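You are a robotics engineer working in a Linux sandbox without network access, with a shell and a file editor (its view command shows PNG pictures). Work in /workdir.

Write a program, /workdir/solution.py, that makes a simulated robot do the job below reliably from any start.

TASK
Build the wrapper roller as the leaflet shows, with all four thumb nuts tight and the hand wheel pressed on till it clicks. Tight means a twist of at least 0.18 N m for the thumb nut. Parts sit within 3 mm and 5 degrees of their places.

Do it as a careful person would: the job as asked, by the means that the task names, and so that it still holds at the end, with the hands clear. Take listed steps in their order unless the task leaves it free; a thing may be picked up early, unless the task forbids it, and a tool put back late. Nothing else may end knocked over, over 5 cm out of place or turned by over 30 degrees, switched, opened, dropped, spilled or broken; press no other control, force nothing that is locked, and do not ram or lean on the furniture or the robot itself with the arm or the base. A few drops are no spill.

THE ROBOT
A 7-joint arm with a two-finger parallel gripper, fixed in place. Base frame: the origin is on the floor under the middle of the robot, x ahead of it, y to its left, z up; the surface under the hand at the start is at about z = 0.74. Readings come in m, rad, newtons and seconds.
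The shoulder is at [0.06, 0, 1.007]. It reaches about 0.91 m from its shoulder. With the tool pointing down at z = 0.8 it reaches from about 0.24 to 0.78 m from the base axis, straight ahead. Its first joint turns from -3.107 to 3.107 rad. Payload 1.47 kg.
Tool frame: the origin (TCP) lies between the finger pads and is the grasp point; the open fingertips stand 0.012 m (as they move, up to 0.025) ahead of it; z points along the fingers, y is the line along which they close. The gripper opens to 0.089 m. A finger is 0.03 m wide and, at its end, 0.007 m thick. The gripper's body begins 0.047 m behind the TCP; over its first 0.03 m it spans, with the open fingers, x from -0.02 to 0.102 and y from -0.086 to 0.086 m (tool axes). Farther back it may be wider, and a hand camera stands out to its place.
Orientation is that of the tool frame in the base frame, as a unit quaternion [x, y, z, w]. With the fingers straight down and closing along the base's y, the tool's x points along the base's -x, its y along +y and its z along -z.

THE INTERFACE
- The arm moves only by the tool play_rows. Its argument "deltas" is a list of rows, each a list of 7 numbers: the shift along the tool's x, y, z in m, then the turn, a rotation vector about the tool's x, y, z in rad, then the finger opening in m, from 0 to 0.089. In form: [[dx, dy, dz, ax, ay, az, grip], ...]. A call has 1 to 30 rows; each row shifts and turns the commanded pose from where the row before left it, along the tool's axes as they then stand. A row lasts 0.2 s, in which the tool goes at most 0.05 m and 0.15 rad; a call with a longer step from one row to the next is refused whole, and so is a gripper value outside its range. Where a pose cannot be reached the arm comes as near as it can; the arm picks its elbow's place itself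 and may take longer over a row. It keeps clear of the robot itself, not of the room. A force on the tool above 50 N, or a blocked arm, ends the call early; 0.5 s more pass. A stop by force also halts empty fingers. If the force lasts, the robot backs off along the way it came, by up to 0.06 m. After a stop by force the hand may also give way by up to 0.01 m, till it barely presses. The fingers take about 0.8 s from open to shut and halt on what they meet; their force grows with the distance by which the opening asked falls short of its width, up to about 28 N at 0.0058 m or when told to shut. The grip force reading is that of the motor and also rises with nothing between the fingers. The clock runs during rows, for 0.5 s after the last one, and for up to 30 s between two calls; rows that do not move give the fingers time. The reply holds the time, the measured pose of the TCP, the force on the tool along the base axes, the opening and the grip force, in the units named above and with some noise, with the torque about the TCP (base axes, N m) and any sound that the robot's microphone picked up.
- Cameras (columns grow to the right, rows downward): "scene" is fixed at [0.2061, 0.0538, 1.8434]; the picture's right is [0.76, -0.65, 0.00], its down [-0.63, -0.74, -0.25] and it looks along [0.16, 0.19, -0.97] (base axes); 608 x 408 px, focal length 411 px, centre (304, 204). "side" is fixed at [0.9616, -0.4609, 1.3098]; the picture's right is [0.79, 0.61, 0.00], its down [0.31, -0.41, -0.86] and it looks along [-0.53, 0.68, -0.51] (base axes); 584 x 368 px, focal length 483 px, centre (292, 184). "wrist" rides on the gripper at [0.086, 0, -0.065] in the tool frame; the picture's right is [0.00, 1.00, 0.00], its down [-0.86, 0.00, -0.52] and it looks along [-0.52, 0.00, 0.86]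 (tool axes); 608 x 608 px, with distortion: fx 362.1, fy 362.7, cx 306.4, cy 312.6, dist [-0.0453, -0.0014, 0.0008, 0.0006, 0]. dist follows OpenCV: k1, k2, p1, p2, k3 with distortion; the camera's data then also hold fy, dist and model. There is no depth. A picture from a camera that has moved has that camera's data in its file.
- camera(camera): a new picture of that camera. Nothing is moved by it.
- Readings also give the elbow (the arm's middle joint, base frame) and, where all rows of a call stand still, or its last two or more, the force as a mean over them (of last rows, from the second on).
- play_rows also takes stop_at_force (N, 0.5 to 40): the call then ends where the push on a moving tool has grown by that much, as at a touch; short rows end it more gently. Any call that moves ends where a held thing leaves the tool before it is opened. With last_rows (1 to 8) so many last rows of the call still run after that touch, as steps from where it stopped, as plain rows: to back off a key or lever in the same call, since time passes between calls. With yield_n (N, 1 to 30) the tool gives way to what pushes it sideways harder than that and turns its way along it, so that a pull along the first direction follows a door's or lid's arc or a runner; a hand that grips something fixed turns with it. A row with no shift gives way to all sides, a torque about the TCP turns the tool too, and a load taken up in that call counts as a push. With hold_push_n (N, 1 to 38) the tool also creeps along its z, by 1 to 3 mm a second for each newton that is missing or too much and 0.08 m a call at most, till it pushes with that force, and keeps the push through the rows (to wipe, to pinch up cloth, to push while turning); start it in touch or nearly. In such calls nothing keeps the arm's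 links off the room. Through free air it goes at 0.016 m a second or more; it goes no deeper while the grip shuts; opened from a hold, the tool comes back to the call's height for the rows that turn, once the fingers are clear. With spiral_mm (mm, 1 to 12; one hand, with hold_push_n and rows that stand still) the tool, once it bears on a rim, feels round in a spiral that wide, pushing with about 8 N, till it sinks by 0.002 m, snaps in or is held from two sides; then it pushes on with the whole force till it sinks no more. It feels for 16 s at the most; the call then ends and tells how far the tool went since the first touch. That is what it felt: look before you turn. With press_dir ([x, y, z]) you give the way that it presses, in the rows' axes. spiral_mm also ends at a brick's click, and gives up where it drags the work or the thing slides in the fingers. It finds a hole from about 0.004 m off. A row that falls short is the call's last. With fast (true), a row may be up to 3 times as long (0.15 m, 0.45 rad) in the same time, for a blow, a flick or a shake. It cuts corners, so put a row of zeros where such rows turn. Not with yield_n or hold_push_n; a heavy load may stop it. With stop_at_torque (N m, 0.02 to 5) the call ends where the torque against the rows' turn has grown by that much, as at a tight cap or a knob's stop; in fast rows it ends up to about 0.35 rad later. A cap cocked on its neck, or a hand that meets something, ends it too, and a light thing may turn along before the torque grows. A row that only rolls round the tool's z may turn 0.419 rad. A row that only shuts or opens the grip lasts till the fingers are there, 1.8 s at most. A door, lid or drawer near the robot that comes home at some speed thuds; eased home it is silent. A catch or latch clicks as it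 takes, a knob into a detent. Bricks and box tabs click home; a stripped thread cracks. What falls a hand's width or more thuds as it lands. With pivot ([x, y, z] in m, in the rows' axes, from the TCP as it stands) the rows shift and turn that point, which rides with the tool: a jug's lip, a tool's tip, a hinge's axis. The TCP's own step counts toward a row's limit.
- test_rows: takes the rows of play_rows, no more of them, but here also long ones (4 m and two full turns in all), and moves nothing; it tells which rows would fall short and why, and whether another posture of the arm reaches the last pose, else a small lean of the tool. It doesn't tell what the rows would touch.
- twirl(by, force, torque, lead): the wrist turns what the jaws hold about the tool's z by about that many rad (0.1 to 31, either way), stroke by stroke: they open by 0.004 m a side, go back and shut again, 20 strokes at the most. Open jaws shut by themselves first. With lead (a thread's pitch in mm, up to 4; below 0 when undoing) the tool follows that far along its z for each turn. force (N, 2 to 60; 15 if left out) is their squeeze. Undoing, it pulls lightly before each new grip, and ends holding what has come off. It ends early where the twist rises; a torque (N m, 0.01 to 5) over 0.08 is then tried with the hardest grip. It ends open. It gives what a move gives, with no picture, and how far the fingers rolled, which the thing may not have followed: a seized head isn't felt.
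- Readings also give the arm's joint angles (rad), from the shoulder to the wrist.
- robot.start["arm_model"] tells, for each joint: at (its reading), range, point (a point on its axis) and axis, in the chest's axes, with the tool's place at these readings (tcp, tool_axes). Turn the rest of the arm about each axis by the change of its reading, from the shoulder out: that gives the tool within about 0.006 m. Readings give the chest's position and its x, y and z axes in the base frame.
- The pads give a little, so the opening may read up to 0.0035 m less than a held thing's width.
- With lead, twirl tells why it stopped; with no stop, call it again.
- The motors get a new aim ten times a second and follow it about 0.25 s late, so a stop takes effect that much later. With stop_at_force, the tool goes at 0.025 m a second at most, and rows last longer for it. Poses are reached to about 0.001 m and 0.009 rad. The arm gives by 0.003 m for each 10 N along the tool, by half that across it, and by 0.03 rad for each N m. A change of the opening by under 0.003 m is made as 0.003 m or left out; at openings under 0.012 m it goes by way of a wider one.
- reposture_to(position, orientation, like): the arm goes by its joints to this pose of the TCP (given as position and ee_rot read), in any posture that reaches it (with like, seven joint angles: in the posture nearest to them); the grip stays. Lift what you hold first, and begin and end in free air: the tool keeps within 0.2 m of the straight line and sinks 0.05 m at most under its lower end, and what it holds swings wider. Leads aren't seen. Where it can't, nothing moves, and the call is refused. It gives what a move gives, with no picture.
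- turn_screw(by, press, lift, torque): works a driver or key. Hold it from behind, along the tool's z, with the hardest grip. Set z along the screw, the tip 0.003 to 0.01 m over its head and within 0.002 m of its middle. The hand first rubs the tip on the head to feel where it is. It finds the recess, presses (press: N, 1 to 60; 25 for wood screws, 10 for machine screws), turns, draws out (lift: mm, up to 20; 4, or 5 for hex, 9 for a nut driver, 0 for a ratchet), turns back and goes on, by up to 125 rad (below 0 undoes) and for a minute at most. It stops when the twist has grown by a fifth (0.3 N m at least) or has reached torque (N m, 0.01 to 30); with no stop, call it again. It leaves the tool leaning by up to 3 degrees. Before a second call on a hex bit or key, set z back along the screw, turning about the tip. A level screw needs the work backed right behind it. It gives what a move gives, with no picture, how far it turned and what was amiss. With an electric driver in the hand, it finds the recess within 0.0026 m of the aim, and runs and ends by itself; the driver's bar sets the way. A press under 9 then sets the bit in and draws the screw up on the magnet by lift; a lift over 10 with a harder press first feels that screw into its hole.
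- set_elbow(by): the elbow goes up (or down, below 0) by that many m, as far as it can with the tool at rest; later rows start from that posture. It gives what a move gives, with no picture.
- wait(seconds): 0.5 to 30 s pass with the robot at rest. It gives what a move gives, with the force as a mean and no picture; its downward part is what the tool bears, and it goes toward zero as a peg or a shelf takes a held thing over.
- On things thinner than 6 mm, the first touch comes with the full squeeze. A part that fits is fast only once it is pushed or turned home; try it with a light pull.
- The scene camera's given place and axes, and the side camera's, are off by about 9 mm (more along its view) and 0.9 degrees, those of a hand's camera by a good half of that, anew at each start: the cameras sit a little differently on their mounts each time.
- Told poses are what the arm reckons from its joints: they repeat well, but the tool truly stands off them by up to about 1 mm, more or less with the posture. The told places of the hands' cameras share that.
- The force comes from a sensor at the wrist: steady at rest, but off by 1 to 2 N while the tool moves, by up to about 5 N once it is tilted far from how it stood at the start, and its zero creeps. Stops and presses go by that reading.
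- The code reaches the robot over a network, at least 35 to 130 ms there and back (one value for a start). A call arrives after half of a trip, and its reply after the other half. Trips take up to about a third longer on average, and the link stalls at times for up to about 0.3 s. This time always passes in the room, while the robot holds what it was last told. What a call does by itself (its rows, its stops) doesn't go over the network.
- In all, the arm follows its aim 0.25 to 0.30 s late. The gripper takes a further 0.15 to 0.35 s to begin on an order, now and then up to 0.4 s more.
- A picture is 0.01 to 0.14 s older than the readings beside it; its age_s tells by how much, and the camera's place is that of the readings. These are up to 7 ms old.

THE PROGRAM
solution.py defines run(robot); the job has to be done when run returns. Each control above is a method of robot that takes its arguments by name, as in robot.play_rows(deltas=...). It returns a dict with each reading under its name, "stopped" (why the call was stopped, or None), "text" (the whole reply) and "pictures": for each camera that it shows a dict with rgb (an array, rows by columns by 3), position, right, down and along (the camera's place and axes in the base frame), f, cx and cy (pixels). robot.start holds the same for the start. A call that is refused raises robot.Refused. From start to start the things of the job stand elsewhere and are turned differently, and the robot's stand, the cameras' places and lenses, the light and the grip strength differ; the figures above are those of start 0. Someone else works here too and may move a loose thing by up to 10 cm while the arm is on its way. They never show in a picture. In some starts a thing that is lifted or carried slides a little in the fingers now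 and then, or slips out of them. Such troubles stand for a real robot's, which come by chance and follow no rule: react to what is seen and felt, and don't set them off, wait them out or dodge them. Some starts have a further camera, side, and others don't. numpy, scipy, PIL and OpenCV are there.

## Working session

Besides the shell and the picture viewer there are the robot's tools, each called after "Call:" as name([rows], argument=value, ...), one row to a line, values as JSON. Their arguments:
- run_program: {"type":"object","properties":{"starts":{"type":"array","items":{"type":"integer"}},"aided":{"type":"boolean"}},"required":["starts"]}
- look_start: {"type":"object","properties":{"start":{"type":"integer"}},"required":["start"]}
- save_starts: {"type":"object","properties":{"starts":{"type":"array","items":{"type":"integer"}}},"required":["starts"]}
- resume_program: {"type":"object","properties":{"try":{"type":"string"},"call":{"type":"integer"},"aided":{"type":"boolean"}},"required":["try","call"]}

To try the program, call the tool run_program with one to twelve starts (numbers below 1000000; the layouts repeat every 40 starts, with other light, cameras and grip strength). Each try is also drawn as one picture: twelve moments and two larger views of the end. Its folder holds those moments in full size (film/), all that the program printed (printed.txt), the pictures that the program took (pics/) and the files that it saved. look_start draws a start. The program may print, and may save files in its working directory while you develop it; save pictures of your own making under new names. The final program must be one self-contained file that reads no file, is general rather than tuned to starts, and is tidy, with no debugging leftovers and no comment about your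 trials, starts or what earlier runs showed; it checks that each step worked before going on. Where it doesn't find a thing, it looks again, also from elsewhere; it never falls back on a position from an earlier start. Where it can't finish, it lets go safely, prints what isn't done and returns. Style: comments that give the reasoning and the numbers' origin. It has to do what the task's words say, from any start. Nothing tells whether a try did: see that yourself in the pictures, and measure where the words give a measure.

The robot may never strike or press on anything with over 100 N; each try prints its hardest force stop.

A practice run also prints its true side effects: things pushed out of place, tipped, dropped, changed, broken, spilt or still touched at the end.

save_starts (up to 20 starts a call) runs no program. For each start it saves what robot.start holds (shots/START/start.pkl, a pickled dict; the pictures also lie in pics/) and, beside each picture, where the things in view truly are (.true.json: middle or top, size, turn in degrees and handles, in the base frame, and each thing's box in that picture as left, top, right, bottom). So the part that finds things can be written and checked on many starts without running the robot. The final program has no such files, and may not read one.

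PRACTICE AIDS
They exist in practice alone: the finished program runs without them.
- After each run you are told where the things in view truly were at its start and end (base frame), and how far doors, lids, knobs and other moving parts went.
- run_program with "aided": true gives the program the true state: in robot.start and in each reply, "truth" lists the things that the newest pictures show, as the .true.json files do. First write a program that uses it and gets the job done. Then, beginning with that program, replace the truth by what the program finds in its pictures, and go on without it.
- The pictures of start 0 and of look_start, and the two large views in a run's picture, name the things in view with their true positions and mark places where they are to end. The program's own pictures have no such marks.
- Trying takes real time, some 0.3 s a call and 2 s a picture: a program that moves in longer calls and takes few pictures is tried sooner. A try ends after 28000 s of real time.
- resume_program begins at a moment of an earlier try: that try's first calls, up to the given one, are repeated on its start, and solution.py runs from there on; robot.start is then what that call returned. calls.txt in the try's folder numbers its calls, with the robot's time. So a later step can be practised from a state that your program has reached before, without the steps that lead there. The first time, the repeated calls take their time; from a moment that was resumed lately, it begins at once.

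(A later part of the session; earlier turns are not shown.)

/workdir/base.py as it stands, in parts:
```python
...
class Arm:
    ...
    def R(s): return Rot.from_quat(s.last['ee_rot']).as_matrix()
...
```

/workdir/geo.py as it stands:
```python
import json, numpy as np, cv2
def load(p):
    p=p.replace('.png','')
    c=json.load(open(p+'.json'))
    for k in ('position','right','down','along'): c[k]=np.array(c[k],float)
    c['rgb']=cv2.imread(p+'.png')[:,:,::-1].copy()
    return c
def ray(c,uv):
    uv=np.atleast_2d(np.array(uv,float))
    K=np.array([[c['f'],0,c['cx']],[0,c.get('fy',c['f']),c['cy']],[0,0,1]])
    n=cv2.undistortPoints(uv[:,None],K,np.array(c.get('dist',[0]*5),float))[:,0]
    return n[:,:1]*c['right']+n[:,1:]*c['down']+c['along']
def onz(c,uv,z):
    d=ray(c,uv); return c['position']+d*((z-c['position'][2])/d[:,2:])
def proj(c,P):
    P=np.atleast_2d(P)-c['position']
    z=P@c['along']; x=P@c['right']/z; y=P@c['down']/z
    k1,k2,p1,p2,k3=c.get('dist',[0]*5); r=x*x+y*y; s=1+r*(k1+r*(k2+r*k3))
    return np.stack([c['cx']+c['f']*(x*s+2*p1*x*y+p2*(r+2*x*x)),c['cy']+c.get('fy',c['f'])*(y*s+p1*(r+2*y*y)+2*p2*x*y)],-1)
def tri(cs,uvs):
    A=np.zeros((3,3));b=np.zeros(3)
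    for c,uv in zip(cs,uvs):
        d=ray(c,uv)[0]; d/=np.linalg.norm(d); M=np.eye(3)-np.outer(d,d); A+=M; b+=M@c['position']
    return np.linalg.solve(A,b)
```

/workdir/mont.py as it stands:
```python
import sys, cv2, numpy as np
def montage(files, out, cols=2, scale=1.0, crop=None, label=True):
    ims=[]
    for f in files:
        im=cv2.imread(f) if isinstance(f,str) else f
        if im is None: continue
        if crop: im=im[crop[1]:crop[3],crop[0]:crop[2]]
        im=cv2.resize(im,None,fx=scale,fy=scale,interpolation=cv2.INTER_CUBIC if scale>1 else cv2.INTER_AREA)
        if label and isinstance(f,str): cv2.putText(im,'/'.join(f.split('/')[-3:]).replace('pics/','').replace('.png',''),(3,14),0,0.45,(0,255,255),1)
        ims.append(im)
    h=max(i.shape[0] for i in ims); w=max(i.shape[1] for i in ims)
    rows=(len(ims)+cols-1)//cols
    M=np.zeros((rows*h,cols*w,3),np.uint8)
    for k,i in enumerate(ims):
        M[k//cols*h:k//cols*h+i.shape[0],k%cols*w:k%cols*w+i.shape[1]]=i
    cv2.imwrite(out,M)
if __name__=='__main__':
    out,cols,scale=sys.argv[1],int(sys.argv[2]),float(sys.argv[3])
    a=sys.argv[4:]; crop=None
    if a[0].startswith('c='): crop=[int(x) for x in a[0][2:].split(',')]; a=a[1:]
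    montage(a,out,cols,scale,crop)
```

View /workdir/v/a.png

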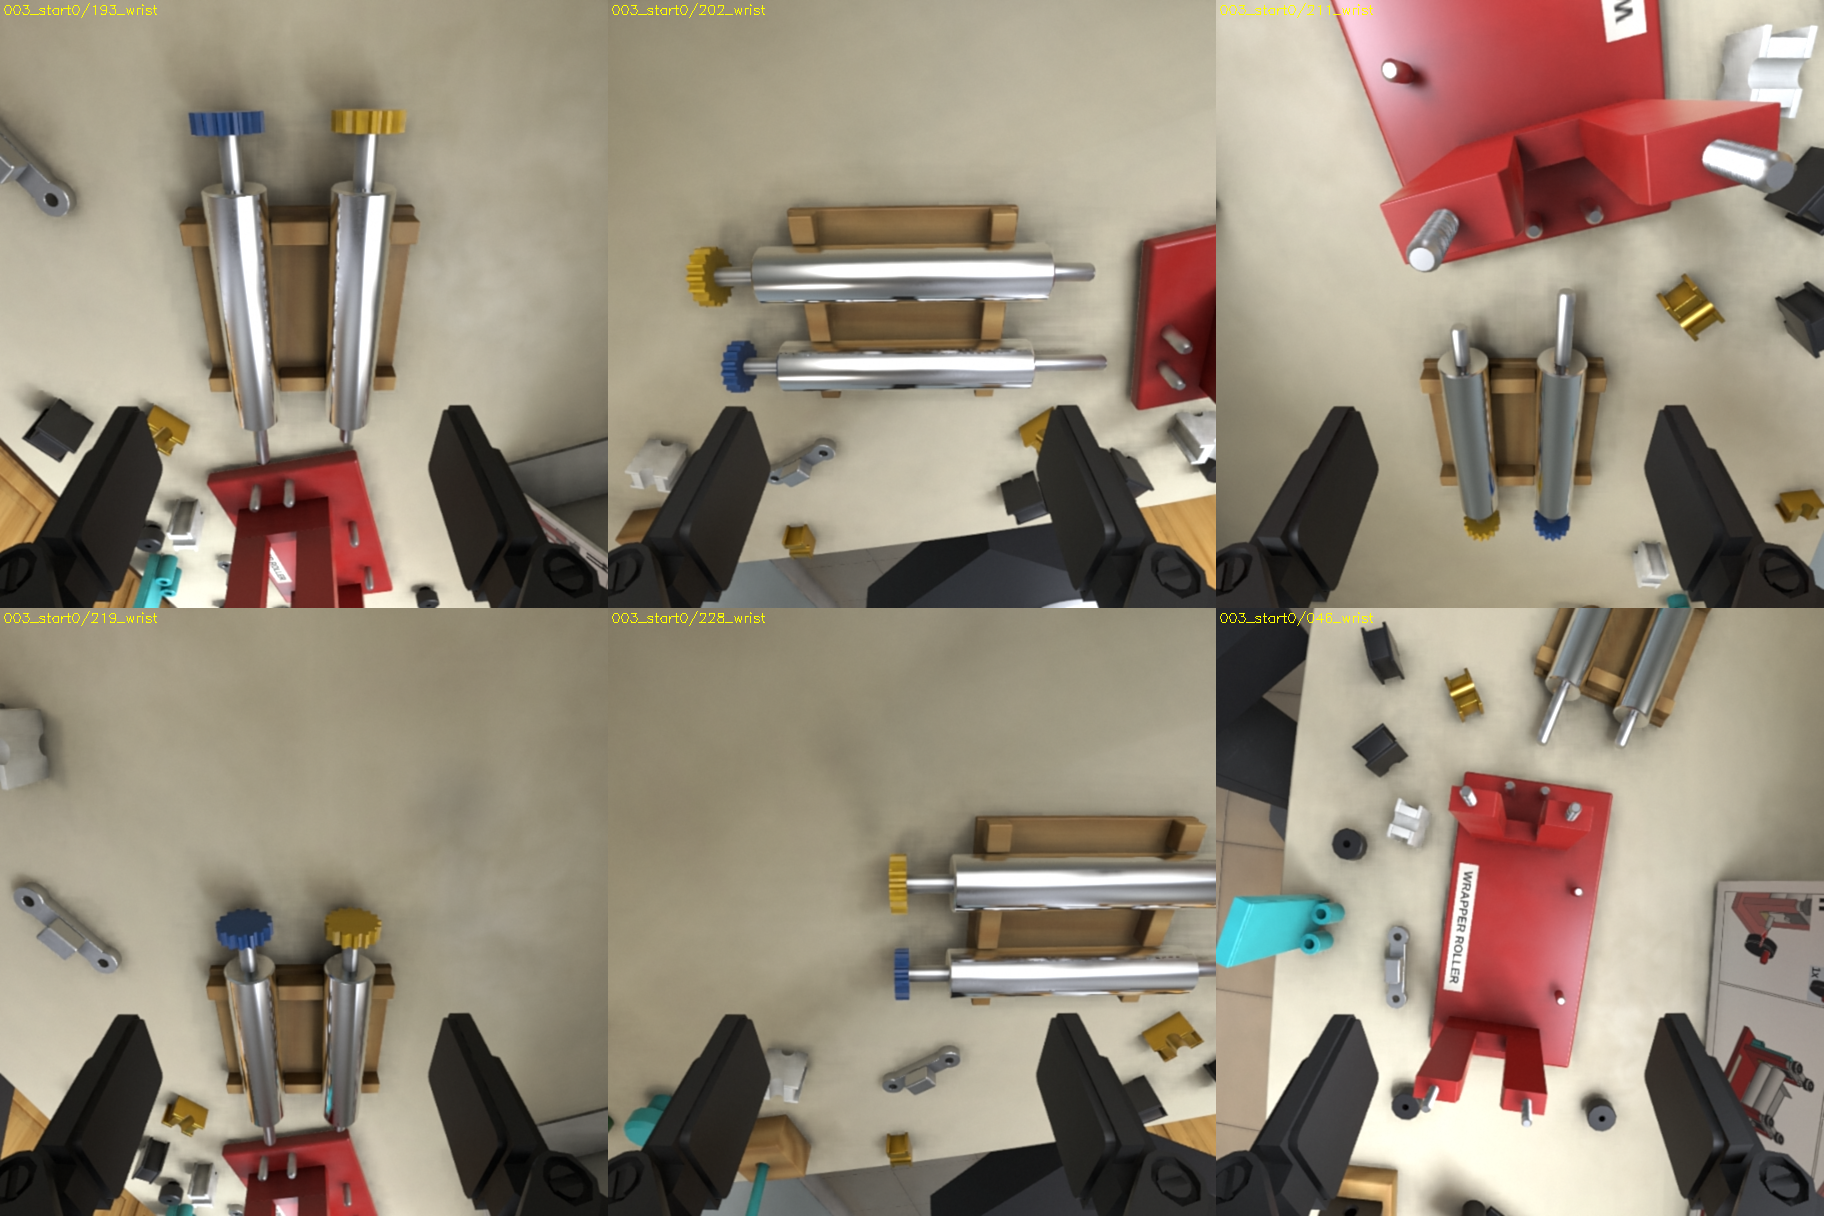

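View /workdir/v/b.png

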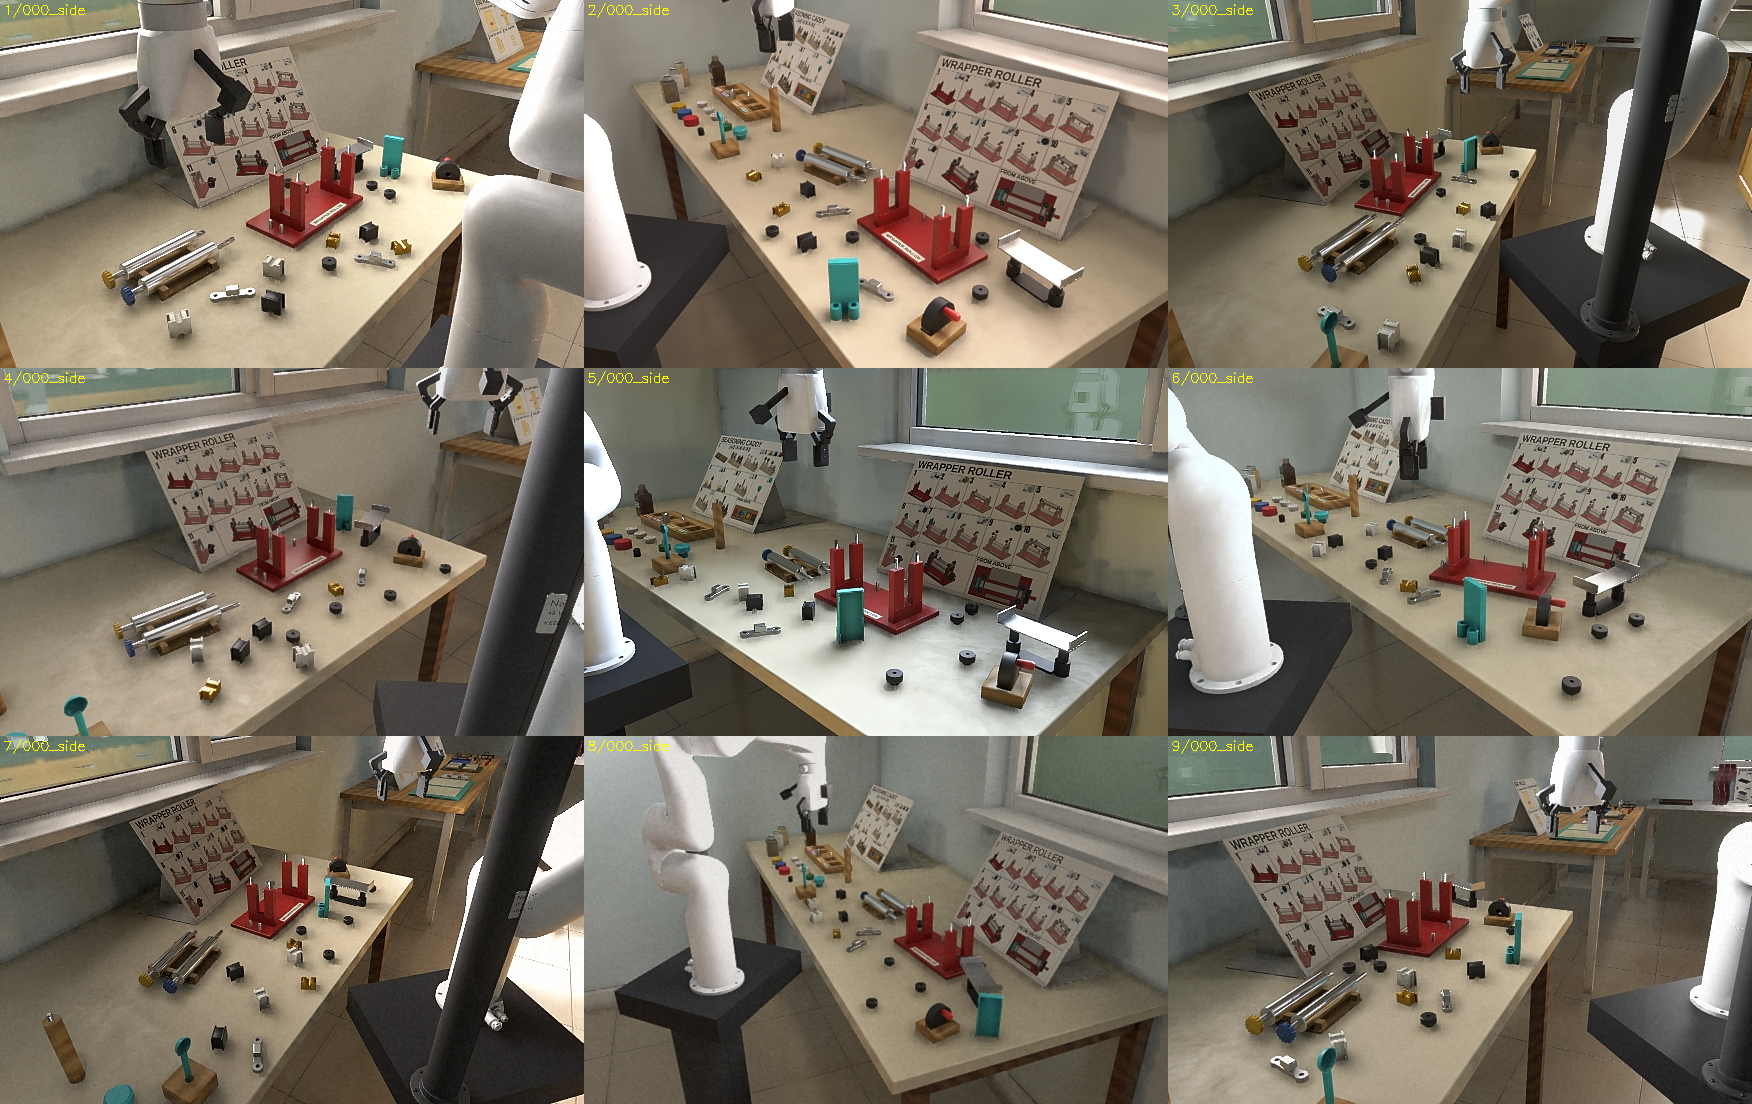

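```bash
cd /workdir; python3 - <<'E'
from geo import *
P='runs/003_start0/pics/%03d_wrist'
c=np.array([.515,.214,.74]); y=np.radians(-45); R=np.array([[np.cos(y),-np.sin(y),0],[np.sin(y),np.cos(y),0],[0,0,1]])
a,b,d=load(P%7),load(P%21),load(P%46)
def T(n,ua,ub): print(n,np.round((tri([a,b],[ua,(ub[0]-608,ub[1]-608)])-c)@R*1e3,1))
T('stud +x -y',(118,330),(1041,1049))
T('stud -x -y',(452,370),(774,1041))
T('stud -x +y',(419,441),(768,965))
T('pin +x',(231,347),(988,873))
T('pin -x',(335,358),(868,858))
T('corner +x-y',(154,207),(1040,978))
T('corner -x+y',(440,365),(759,810))
T('post top -x+y inner',(392,414),(789,926))
E
P=runs/003_start0/pics; python3 mont.py v/a.png 2 1.5 $P/{036,039,043,028}_wrist.png
```

```text
stud +x -y [ 90.3 -31.2 135.3]
stud -x -y [-71.7 -33.  142.3]
stud -x +y [-71.6  21.  142. ]
pin +x [51.4 42.8 44.2]
pin -x [-34.   42.3  44.1]
corner +x-y [120.5 -56.5  28.1]
corner -x+y [-127.6   55.2   18.1]
post top -x+y inner [-65.7  28.2 116.1]
```

View /workdir/v/a.png

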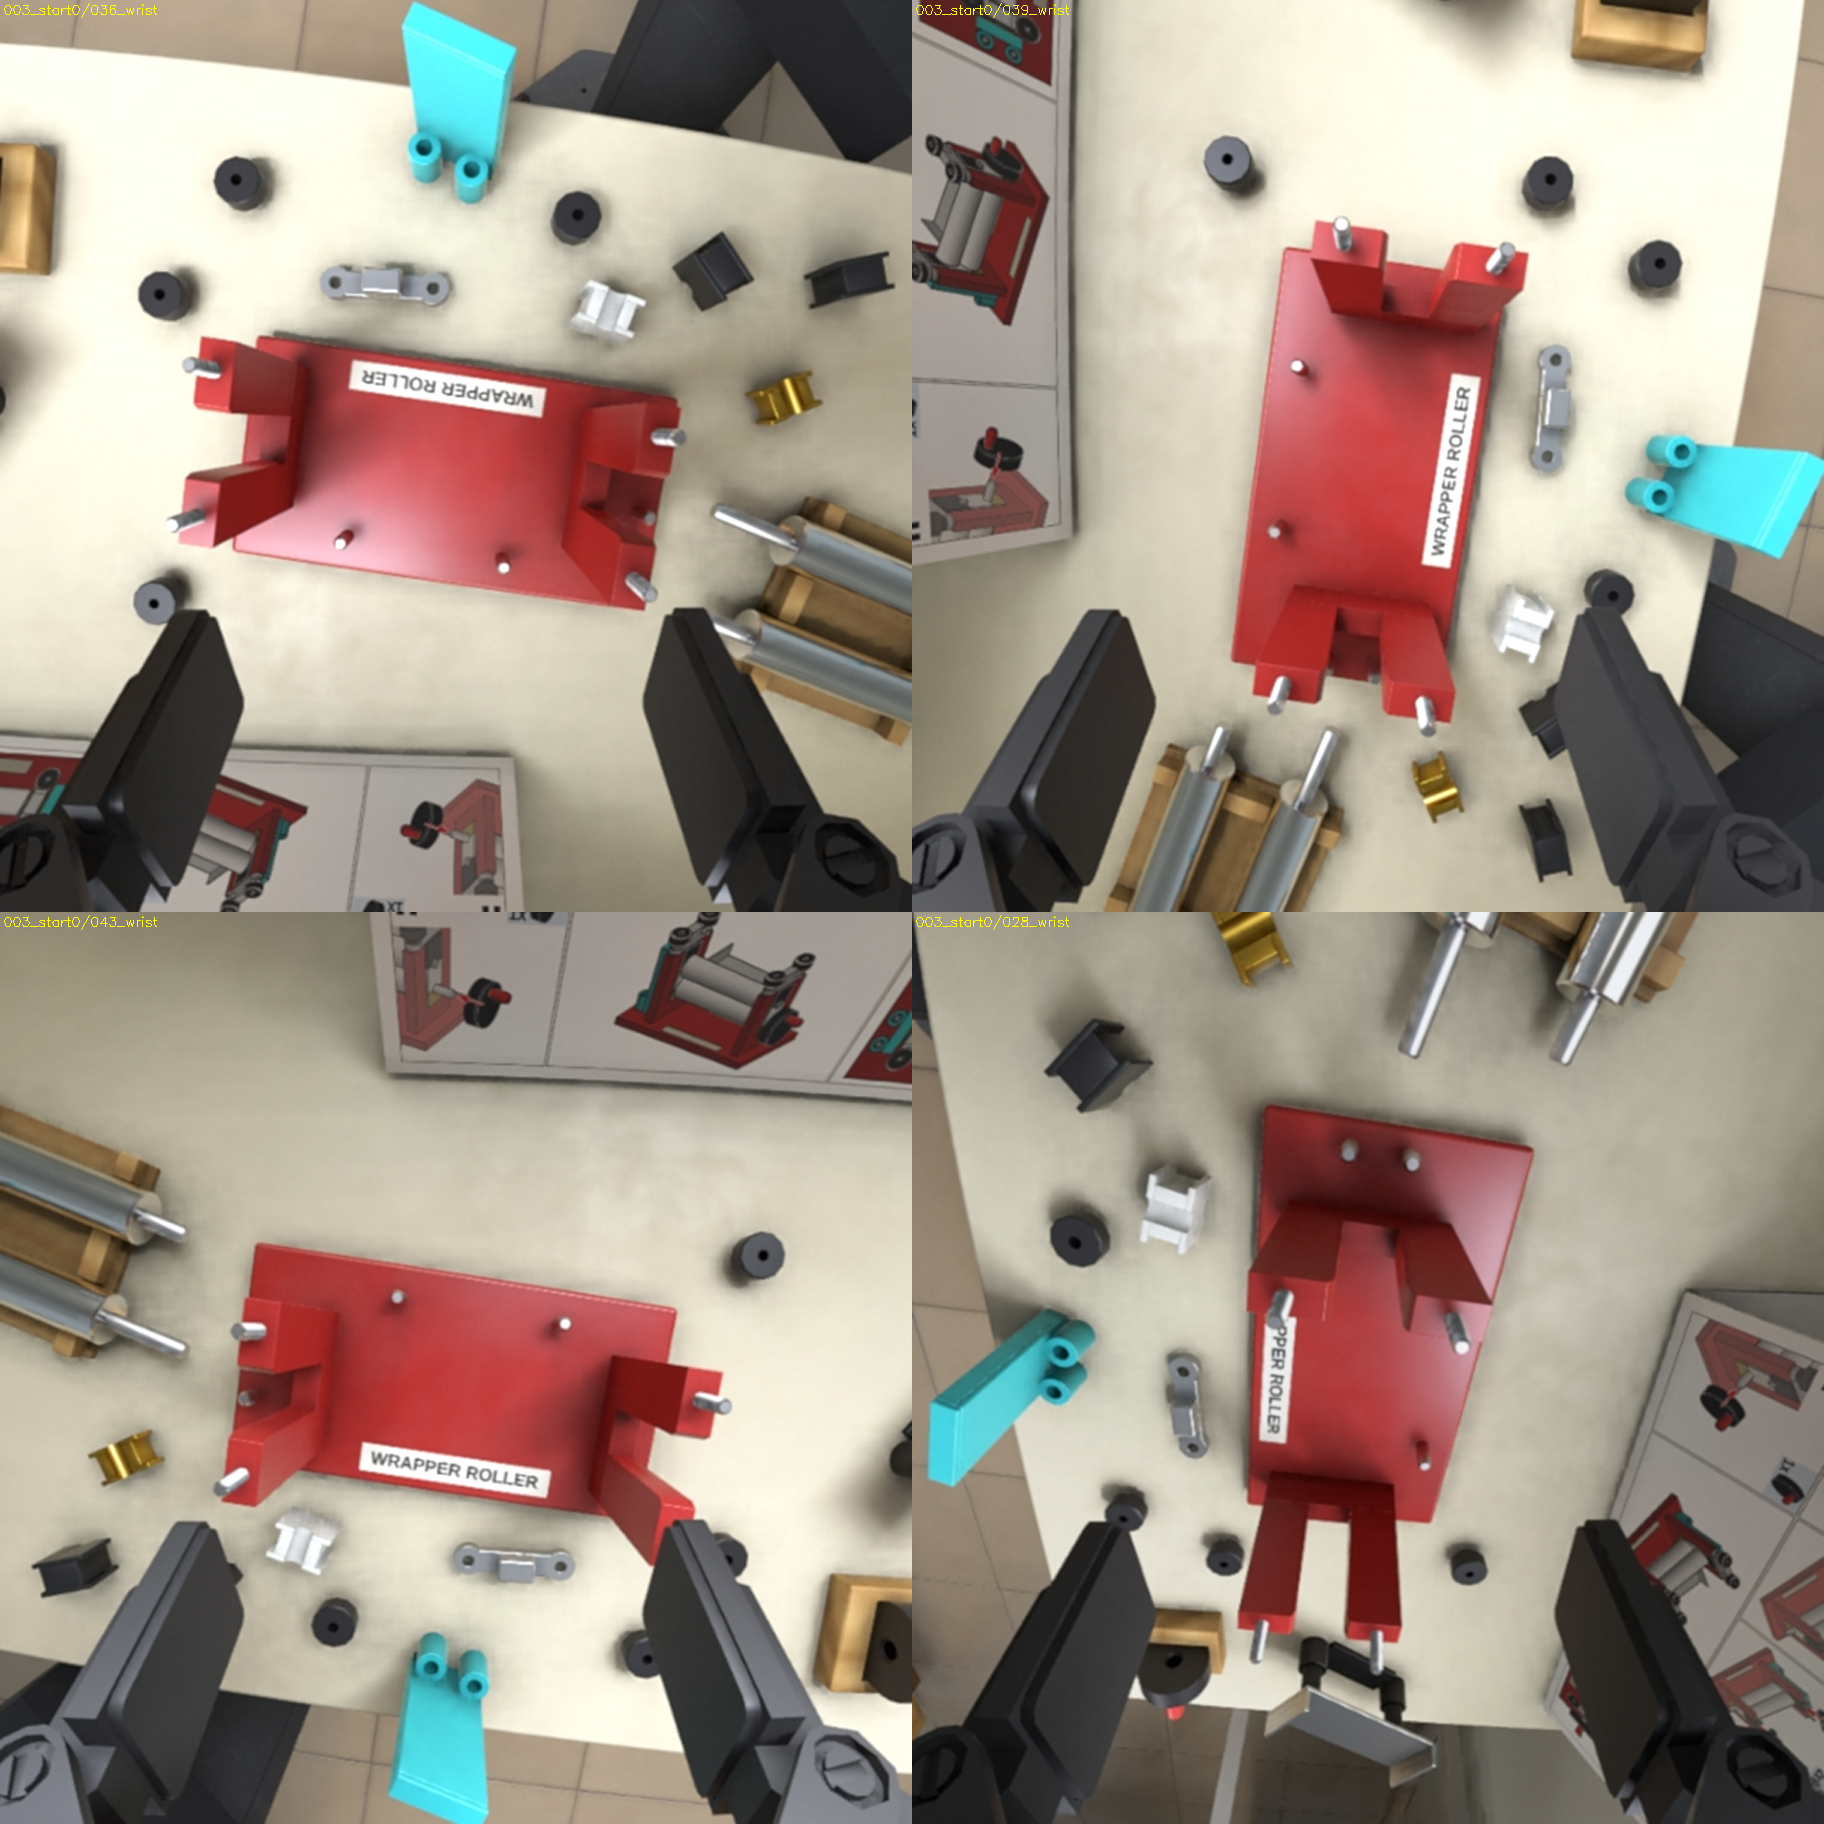

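```bash
cd /workdir; cat > mfit.py <<'E'
"development tool: parametric edge fit for measuring the parts"
import numpy as np, cv2, json
from scipy.spatial.transform import Rotation as Rot
from geo import load
def pose(x=0,y=0,z=0,yaw=0,rx=0,ry=0):
    T=np.eye(4); T[:3,:3]=Rot.from_euler('ZYX',[yaw,ry,rx]).as_matrix(); T[:3,3]=x,y,z; return T
def tw(v):
    T=np.eye(4); T[:3,:3]=Rot.from_rotvec(v[3:6]).as_matrix(); T[:3,3]=v[:3]; return T
def ap(T,X): return X@T[:3,:3].T+T[:3,3]
AX={'z':[0,1,2],'x':[2,0,1],'y':[1,2,0]}
def prism(poly,a,b,axis='z',poly2=None,lines=True):
    "convex ccw polygon in (x,y) for z, (y,z) for x, (z,x) for y"
    p=np.array(poly,float); q=p if poly2 is None else np.array(poly2,float); n=len(p)
    lo=np.c_[p,np.full(n,a)][:,AX[axis]]; hi=np.c_[q,np.full(n,b)][:,AX[axis]]
    up=np.array([0,0,1.])[AX[axis]]
    side=np.cross(np.roll(lo,-1,0)-lo,hi-lo); side/=np.linalg.norm(side,axis=1)[:,None]
    N=np.vstack([side,up,-up]); D=np.r_[(side*lo).sum(1),b,-a]
    U=np.tile(up,(n,1))
    A=np.vstack([lo,hi,lo]); B=np.vstack([np.roll(lo,-1,0),np.roll(hi,-1,0),hi])
    n1=np.vstack([side]*3); n2=np.vstack([-U,U,np.roll(side,1,0)])
    return dict(N=N,D=D,A=A,B=B,n1=n1,n2=n2,solid=True)
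def box(x0,x1,y0,y1,z0,z1): return prism([(x0,y0),(x1,y0),(x1,y1),(x0,y1)],z0,z1)
def ngon(u,v,r,n=24,ph=0):
    t=np.arange(n)*2*np.pi/n+ph; return np.c_[u+r*np.cos(t),v+r*np.sin(t)]
def cyl(u,v,r,a,b,axis='z',r2=None,n=24,ph=0): return prism(ngon(u,v,r,n,ph),a,b,axis,None if r2 is None else ngon(u,v,r2,n,ph))
def line(P,normal):
    P=np.array(P,float); n=np.tile(np.array(normal,float),(len(P)-1,1))
    return dict(A=P[:-1],B=P[1:],n1=n,n2=n,solid=False)
def ring(u,v,r,w,axis='z',sign=1):
    p=ngon(u,v,r,16); p=np.vstack([p,p[:1]]); return line(np.c_[p,np.full(17,w)][:,AX[axis]],np.array([0,0,sign])[AX[axis]])
def moved(s,T):
    s=dict(s); R=T[:3,:3]
    for k in 'AB': s[k]=ap(T,s[k])
    for k in ('n1','n2'): s[k]=s[k]@R.T
    if s['solid']: s['N']=s['N']@R.T; s['D']=s['D']+s['N']@T[:3,3]
    return s
class Model:
    def __init__(m,parts,step=2.,like=None):
        A,B,n1,n2=(np.vstack([s[k] for s in parts]) for k in ('A','B','n1','n2'))
        drawn=np.concatenate([np.full(len(s['A']),not s['solid']) for s in parts])
        m.solids=[(s['N'],s['D']) for s in parts if s['solid']]
        L=np.linalg.norm(B-A,axis=1)
        m.k=like.k if like else np.maximum(1,np.round(L/step)).astype(int)
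        i=np.repeat(np.arange(len(A)),m.k); f=np.concatenate([(np.arange(k)+.5)/k for k in m.k])
        m.X=A[i]+(B-A)[i]*f[:,None]; m.T=((B-A)/L[:,None])[i]; m.n1=n1[i]; m.n2=n2[i]
        m.drawn=drawn[i]; m.sharp=((m.n1*m.n2).sum(1)<.75)|m.drawn; m.len=(L/m.k)[i]
        if like: m.ok=like.ok; return
        e=.3; q1,q2,q3=(m.inside(m.X+e*d) for d in (m.n1-m.n2,m.n2-m.n1,m.n1+m.n2))
        m.ok=~((q1^q2)&~q3&m.sharp&~m.drawn)
    def inside(m,X): return np.any([(X@N.T<D).all(1) for N,D in m.solids],0)
    def hides(m,X,C):
        out=np.zeros(len(X),bool); V=C-X; V/=np.linalg.norm(V,axis=1)[:,None]
        for N,D in m.solids:
            den=V@N.T; t=(D-.15-X@N.T)/np.where(abs(den)<1e-9,1e-9,den)
            out|=np.where(den<=-1e-9,t,0).max(1).clip(0)<np.where(den>-1e-9,t,1e9).min(1)
        return out
    def visible(m,C):
        f1=((C-m.X)*m.n1).sum(1)>0; f2=((C-m.X)*m.n2).sum(1)>0
        i=np.flatnonzero(m.ok&np.where(m.sharp,f1|f2,f1^f2))
        return i[~m.hides(m.X[i],C)]
class View:
    def __init__(v,path):
        c=load(path); v.c=c; v.name=path; v.img=cv2.GaussianBlur(c['rgb'].astype(np.float32),(0,0),.6)
        T=np.eye(4); T[:3,:3]=Rot.from_matrix(np.c_[c['right'],c['down'],c['along']]).as_matrix(); T[:3,3]=c['position']*1e3; v.T=T
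    def px(v,P):
        c=v.c; z=np.maximum(P[:,2],1); x=P[:,0]/z; y=P[:,1]/z
        k1,k2,p1,p2,k3=c.get('dist',[0]*5); r=np.minimum(x*x+y*y,3); s=1+r*(k1+r*(k2+r*k3))
        return np.stack([c['cx']+c['f']*(x*s+2*p1*x*y+p2*(r+2*x*x)),c['cy']+c.get('fy',c['f'])*(y*s+p1*(r+2*y*y)+2*p2*x*y)],-1)
FM=np.zeros((608,608),np.uint8)
cv2.fillPoly(FM,[np.array([(112,400),(146,400),(170,465),(130,608),(0,608),(0,545)]),np.array([(444,400),(476,400),(608,545),(608,608),(470,608),(422,465)])],1)
def search(v,uv,n,L):
    s=np.arange(-L-1,L+1.01,.5); t=np.c_[-n[:,1],n[:,0]]; prof=0
    for k in (-1,0,1):
        P=(uv[:,None]+n[:,None]*s[None,:,None]+k*t[:,None]).astype(np.float32)
        prof=prof+cv2.remap(v.img,P[...,0],P[...,1],cv2.INTER_LINEAR,borderMode=cv2.BORDER_REPLICATE)/3
    g=np.linalg.norm(prof[:,2:]-prof[:,:-2],axis=2); s=s[1:-1]
    a,b,c=g[:,:-2],g[:,1:-1],g[:,2:]; s=s[1:-1]
    sc=np.where((b>a)&(b>=c)&(b>4),np.sqrt(b)*np.exp(-.5*(s/(L*.6))**2),0); j=sc.argmax(1); r=np.arange(len(j))
    a,b,c=a[r,j],b[r,j],c[r,j]
    d=s[j]+.25*(a-c)/np.minimum(a-2*b+c,-1e-6)
    return d,np.where(sc[r,j]>0,np.minimum(1,b/25),0)
def fit(build,par,free,views,Ls=(10,7,5,3,2,2),step=2,prior=None,quiet=False,mask=FM):
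    """build(par)->(solids,T); par has cam0..5 (mm, rad)"""
    par=dict(par); p0=dict(par)
    def state(p,like=None):
        s,T=build(p); return Model(s,step,like),T,tw(np.array([p['c%d'%i] for i in range(6)])*[1,1,1,1e-3,1e-3,1e-3])
    def vt(p,k): return tw(np.array([p.get('v%d_%d'%(k,i),0) for i in range(3)]+[0,0,0]))
    for L in Ls:
        m,T,E=state(par); obs=[]
        for k,v in enumerate(views):
            M=np.linalg.inv(vt(par,k)@v.T@E)@T; i=m.visible(np.linalg.inv(M)[:3,3])
            uv=v.px(ap(M,m.X[i])); t=v.px(ap(M,m.X[i]+m.T[i]*.2))-uv; ln=np.linalg.norm(t,axis=1); t/=ln[:,None]+1e-9; n=np.c_[t[:,1],-t[:,0]]
            H,W=v.img.shape[:2]
            ok=(uv.min(1)>3)&(uv[:,0]<W-4)&(uv[:,1]<H-4); 
            if mask is not None: ok[ok]&=mask[uv[ok,1].astype(int),uv[ok,0].astype(int)]==0
            i,uv,n,ln=i[ok],uv[ok],n[ok],ln[ok]
            if len(i)==0: obs.append((i,uv,n,np.zeros(0))); continue
            d,w=search(v,uv,n,L); obs.append((i,uv+n*d[:,None],n,w*np.minimum(1,ln*5*m.len[i]/3)))
        def res(p):
            mm,T,E=state(p,m)
            return np.concatenate([((v.px(ap(np.linalg.inv(vt(p,k)@v.T@E)@T,mm.X[i]))-uv)*n).sum(1) for k,(v,(i,uv,n,w)) in enumerate(zip(views,obs))])
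        r=res(par); w0=np.concatenate([o[3] for o in obs])
        J=np.stack([(res({**par,k:par.get(k,0)+1e-2})-r)/1e-2 for k in free],1)
        lam=np.array([(prior or {}).get(k,.02) for k in free]); off=np.array([par.get(k,0)-p0.get(k,0) for k in free])
        dx=np.zeros(len(free))
        for it in range(8):
            e=r+J@dx; w=w0/(1+(e/(L*.2))**2)
            Hs=(J.T*w)@J+np.diag(lam); dx=-np.linalg.solve(Hs,(J.T*w)@r+lam*off)
        for k,d in zip(free,dx): par[k]=par.get(k,0)+d
    if not quiet:
        sd=np.sqrt(np.diag(np.linalg.inv(Hs)))
        print('rms %.2f inl %.2f'%(np.sqrt((w*e*e).sum()/w.sum()),(w0*(abs(e)<.7)).sum()/w0.sum()),' '.join('%s=%.2f(%.2f)'%(k,par[k],s) for k,s in zip(free,sd) if k[0]!='v'))
    return par
def draw(build,par,views,out,cols=3,size=600,step=1,pad=15):
    from mont import montage
    s,T=build(par); m=Model(s,step); E=tw(np.array([par['c%d'%i] for i in range(6)])*[1,1,1,1e-3,1e-3,1e-3]); ims=[]
    for k,v in enumerate(views):
        M=np.linalg.inv(tw(np.array([par.get('v%d_%d'%(k,i),0) for i in range(3)]+[0,0,0]))@v.T@E)@T; uv=v.px(ap(M,m.X[m.visible(np.linalg.inv(M)[:3,3])]))
        lo=uv.min(0).clip(0,607)-pad; hi=uv.max(0).clip(0,607)+pad; c=(lo+hi)/2; sc=size/(hi-lo).max()
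        A=np.array([[sc,0,size/2-sc*c[0]],[0,sc,size/2-sc*c[1]]])
        im=cv2.warpAffine(v.c['rgb'][:,:,::-1].copy(),A,(size,size),flags=cv2.INTER_CUBIC)
        for p in uv@A[:,:2].T+A[:,2]: cv2.circle(im,(int(p[0]*16),int(p[1]*16)),14,(0,255,0),-1,cv2.LINE_AA,4)
        ims.append(im)
    montage(ims,out,cols)
E
cat > m_frame.py <<'E'
from mfit import *
import pickle
def frame(p):
    s=[box(p['x0'],p['x1'],p['y0'],p['y1'],0,p['h'])]
    for x in (-p['tx'],p['tx']):
        s.append(box(x-p['t'],x+p['t'],-p['si'],p['si'],p['h'],p['floor']))
        for g in (-1,1):
            a,b=sorted([g*p['si'],g*p['so']]); s.append(box(x-p['t'],x+p['t'],a,b,p['h'],p['top']))
            s.append(cyl(x,g*p['sy'],p['sr'],p['top'],p['stop']))
    for g in (-1,1):
        s.append(cyl(g*p['px'],p['py'],p['pr'],p['h'],p['ptop']))
        s.append(cyl(p['gx'],g*p['gy'],p['gr'],p['h'],p['gtop']))
    return s,pose(p['x'],p['y'],p['z'],np.radians(p['yaw']))
if __name__=='__main__':
    V=[View('runs/003_start0/pics/%03d_wrist'%n) for n in (7,11,14,18,21,25,28,32,36,39,43,46)]
    p=dict(x0=-132,x1=112,y0=-57,y1=70,h=10,tx=81,t=7,si=12.5,so=38,floor=30,top=116,sy=28,sr=3,stop=138,px=43,py=49,pr=3.5,ptop=34,gx=-115,gy=12,gr=3.5,gtop=30,x=515+.707*(10-6),y=214+.707*(-10-6),z=740,yaw=-45,**{'c%d'%i:0 for i in range(6)})
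    C=['c%d'%i for i in range(6)]
    p=fit(frame,p,['x','y','yaw']+C,V,(14,10,8,6),step=3)
    dims='x0 x1 y0 y1 h tx t si so floor top sy sr stop px py pr ptop gx gy gr gtop'.split()
    p=fit(frame,p,['x','y','yaw']+C+dims,V,(10,8,6,4,3,2,2),step=3)
    draw(frame,p,V[::2],'v/a.png',step=2)
    pickle.dump(p,open('pf.pkl','wb'))
E
time python3 m_frame.py
```

```text
rms 1.09 inl 0.37 x=515.87(0.02) y=201.79(0.01) yaw=-44.93(0.07) c0=3.71(0.14) c1=-1.36(0.07) c2=6.07(0.04) c3=13.80(0.29) c4=0.90(0.52) c5=3.30(1.10)
rms 0.33 inl 0.79 x=515.96(0.02) y=200.48(0.07) yaw=-44.90(0.07) c0=4.04(0.16) c1=-5.48(0.12) c2=-21.27(1.55) c3=2.54(0.39) c4=1.40(0.52) c5=2.96(1.07) x0=-140.04(0.75) x1=118.65(0.64) y0=-64.05(0.37) y1=76.53(0.42) h=9.06(0.26) tx=90.51(0.48) t=7.29(0.04) si=13.45(0.08) so=42.36(0.23) floor=37.73(0.19) top=121.13(0.40) sy=29.85(0.16) sr=3.13(0.03) stop=141.38(0.51) px=47.95(0.28) py=55.91(0.32) pr=3.07(0.08) ptop=31.56(0.30) gx=-127.52(0.68) gy=14.96(0.14) gr=3.35(0.08) gtop=30.43(0.40)
real	0m8.065s
user	0m8.292s
sys	0m0.875s
```

View /workdir/v/a.png

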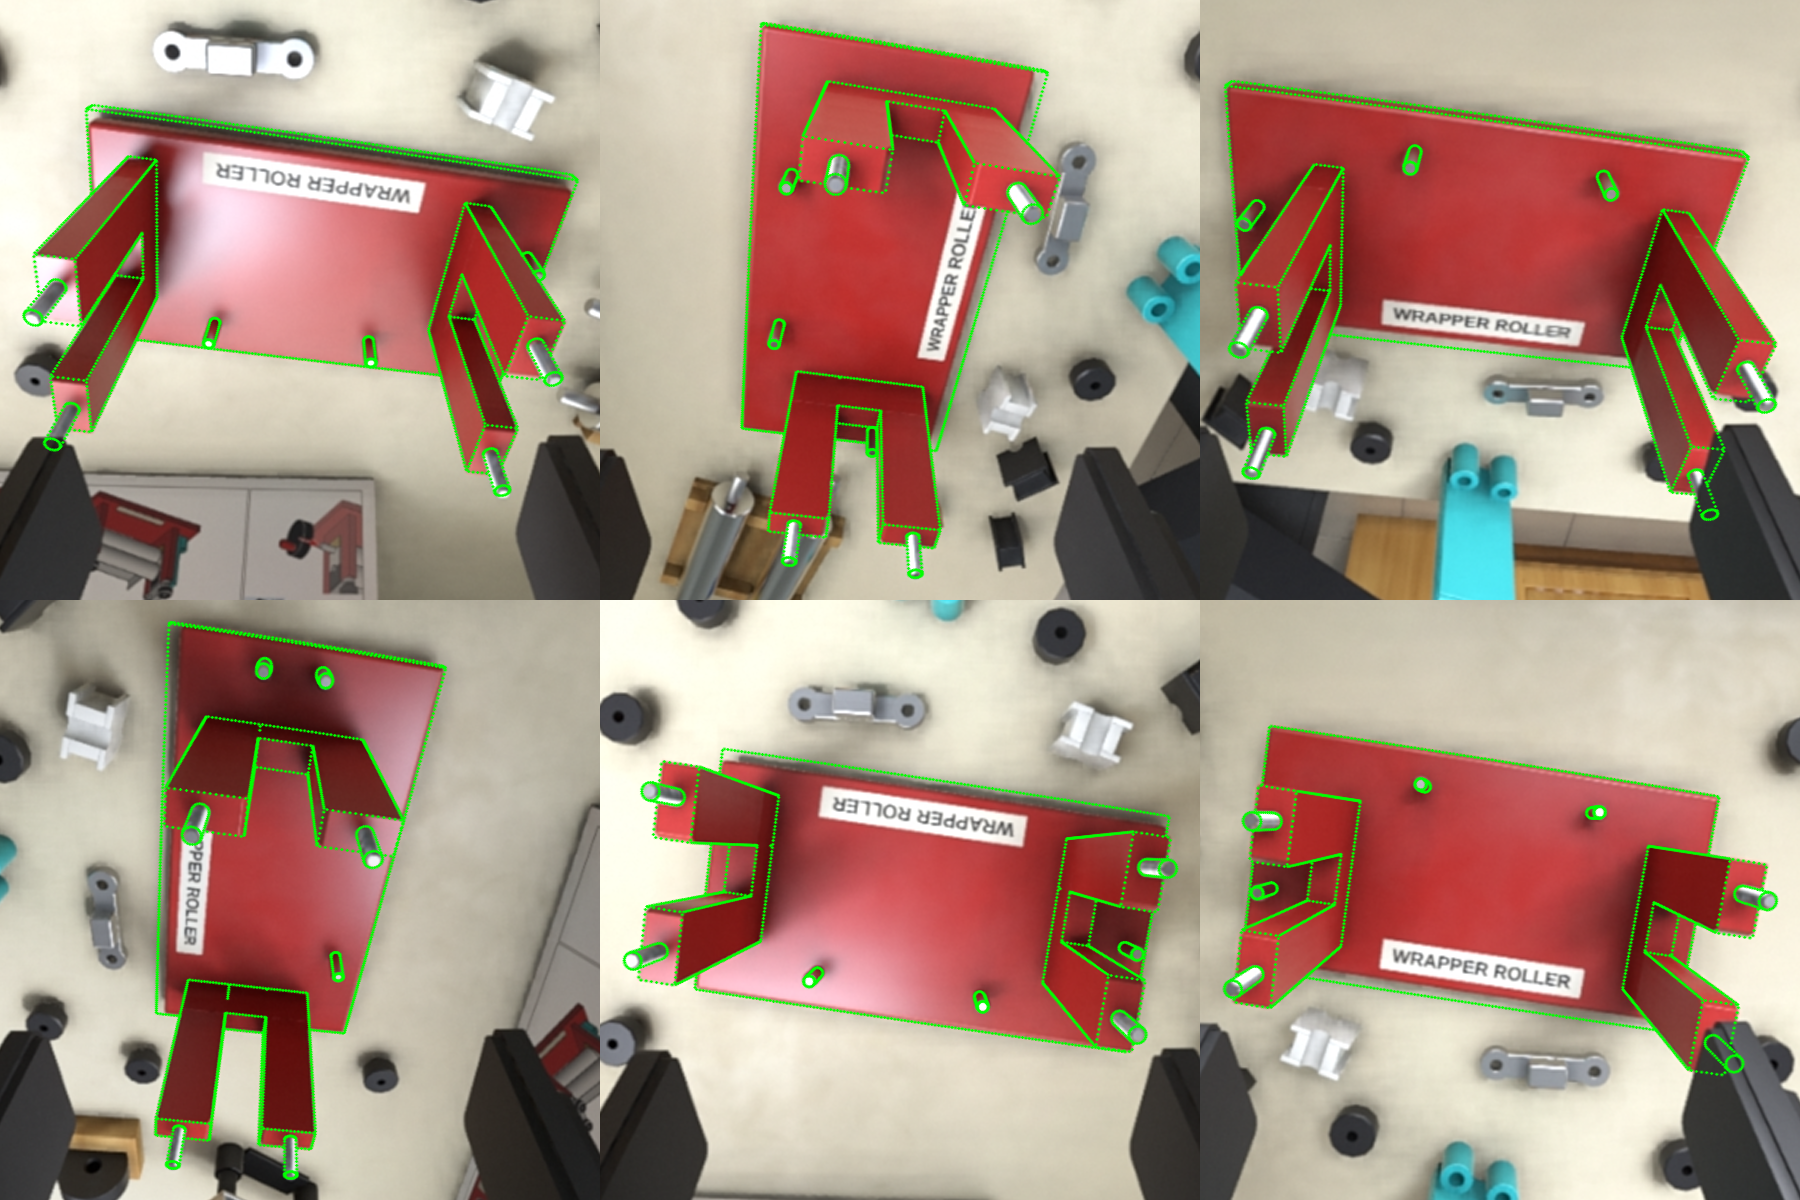

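```bash
cd /workdir; cat > t.py <<'E'
from m_frame import *
V=[View('runs/003_start0/pics/%03d_wrist'%n) for n in (7,11,14,18,21,25,28,32,36,39,43,46,193,211,206,215,4,144,184)]
p=pickle.load(open('pf.pkl','rb'))
k=244/258.7
for d in 'x0 x1 y1 tx t si so sy px py gx gy'.split(): p[d]*=k
p['y0']=p['y1']-127; p['c2']=0; p['top']=118; p['stop']=138
C=['c%d'%i for i in range(6)]
p=fit(frame,p,['x','y','yaw']+C,V,(10,8,6),step=3)
dims='x0 x1 y0 y1 h tx t si so floor top sy sr stop px py pr ptop gx gy gr gtop'.split()
p=fit(frame,p,['x','y','yaw']+C+dims,V,(6,4,3,2,2),step=3)
vs=['v%d_%d'%(k,i) for k in range(len(V)) for i in range(3)]
p=fit(frame,p,['x','y','yaw']+C+dims+vs,V,(3,2,2),step=3,prior={k:10 for k in vs})
print(np.round([p[k] for k in vs],2).reshape(-1,3))
draw(frame,p,V[10:16],'v/a.png',step=2)
pickle.dump({k:v for k,v in p.items() if k[0]!='v'},open('pf2.pkl','wb'))
E
time python3 t.py
```

```text
rms 0.79 inl 0.54 x=515.87(0.01) y=201.24(0.01) yaw=-44.95(0.01) c0=3.88(0.03) c1=-3.80(0.03) c2=-4.33(0.03) c3=8.76(0.13) c4=1.24(0.13) c5=3.62(0.14)
rms 0.36 inl 0.76 x=515.82(0.01) y=201.34(0.02) yaw=-44.95(0.01) c0=3.93(0.04) c1=-5.33(0.06) c2=-3.19(0.07) c3=1.93(0.21) c4=0.96(0.16) c5=3.68(0.17) x0=-131.09(0.05) x1=111.09(0.05) y0=-54.07(0.04) y1=71.31(0.04) h=12.46(0.08) tx=84.95(0.02) t=6.86(0.02) si=12.60(0.03) so=39.74(0.03) floor=38.54(0.14) top=116.66(0.08) sy=28.02(0.03) sr=2.96(0.02) stop=135.40(0.11) px=44.71(0.08) py=52.44(0.07) pr=3.04(0.05) ptop=32.54(0.18) gx=-119.64(0.07) gy=13.95(0.08) gr=3.23(0.05) gtop=32.27(0.20)
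rms 0.31 inl 0.82 x=515.81(0.08) y=201.25(0.08) yaw=-44.96(0.04) c0=3.76(0.12) c1=-6.11(0.12) c2=-1.68(0.23) c3=1.95(0.28) c4=1.55(0.33) c5=3.66(0.56) x0=-131.16(0.10) x1=111.17(0.10) y0=-54.25(0.05) y1=71.40(0.06) h=10.46(0.14) tx=84.92(0.06) t=6.84(0.02) si=12.58(0.03) so=39.77(0.04) floor=36.77(0.17) top=114.95(0.15) sy=28.01(0.03) sr=2.95(0.02) stop=133.69(0.18) px=44.74(0.08) py=52.59(0.08) pr=3.10(0.05) ptop=30.72(0.21) gx=-119.66(0.11) gy=14.02(0.08) gr=3.29(0.06) gtop=30.23(0.23)
[[-0.25 -0.4  -0.22]
 [ 0.08  0.15 -0.03]
 [-0.11 -0.14  0.05]
 [ 0.29  0.16  0.22]
 [-0.12  0.12  0.25]
 [ 0.01  0.12 -0.05]
 [-0.03  0.    0.05]
 [ 0.06 -0.05 -0.15]
 [ 0.38  0.42  0.11]
 [-0.52  0.05 -0.12]
 [-0.57 -0.69 -0.42]
 [ 0.44 -0.53 -0.16]
 [-0.42  0.12 -0.45]
 [-0.02 -0.28 -0.03]
 [ 0.24  0.36  0.09]
 [ 0.45  0.47  0.34]
 [ 0.    0.    0.  ]
 [-0.   -0.29 -0.64]
 [ 0.1   0.41 -0.05]]
real	0m10.770s
user	0m11.920s
sys	0m0.896s
```

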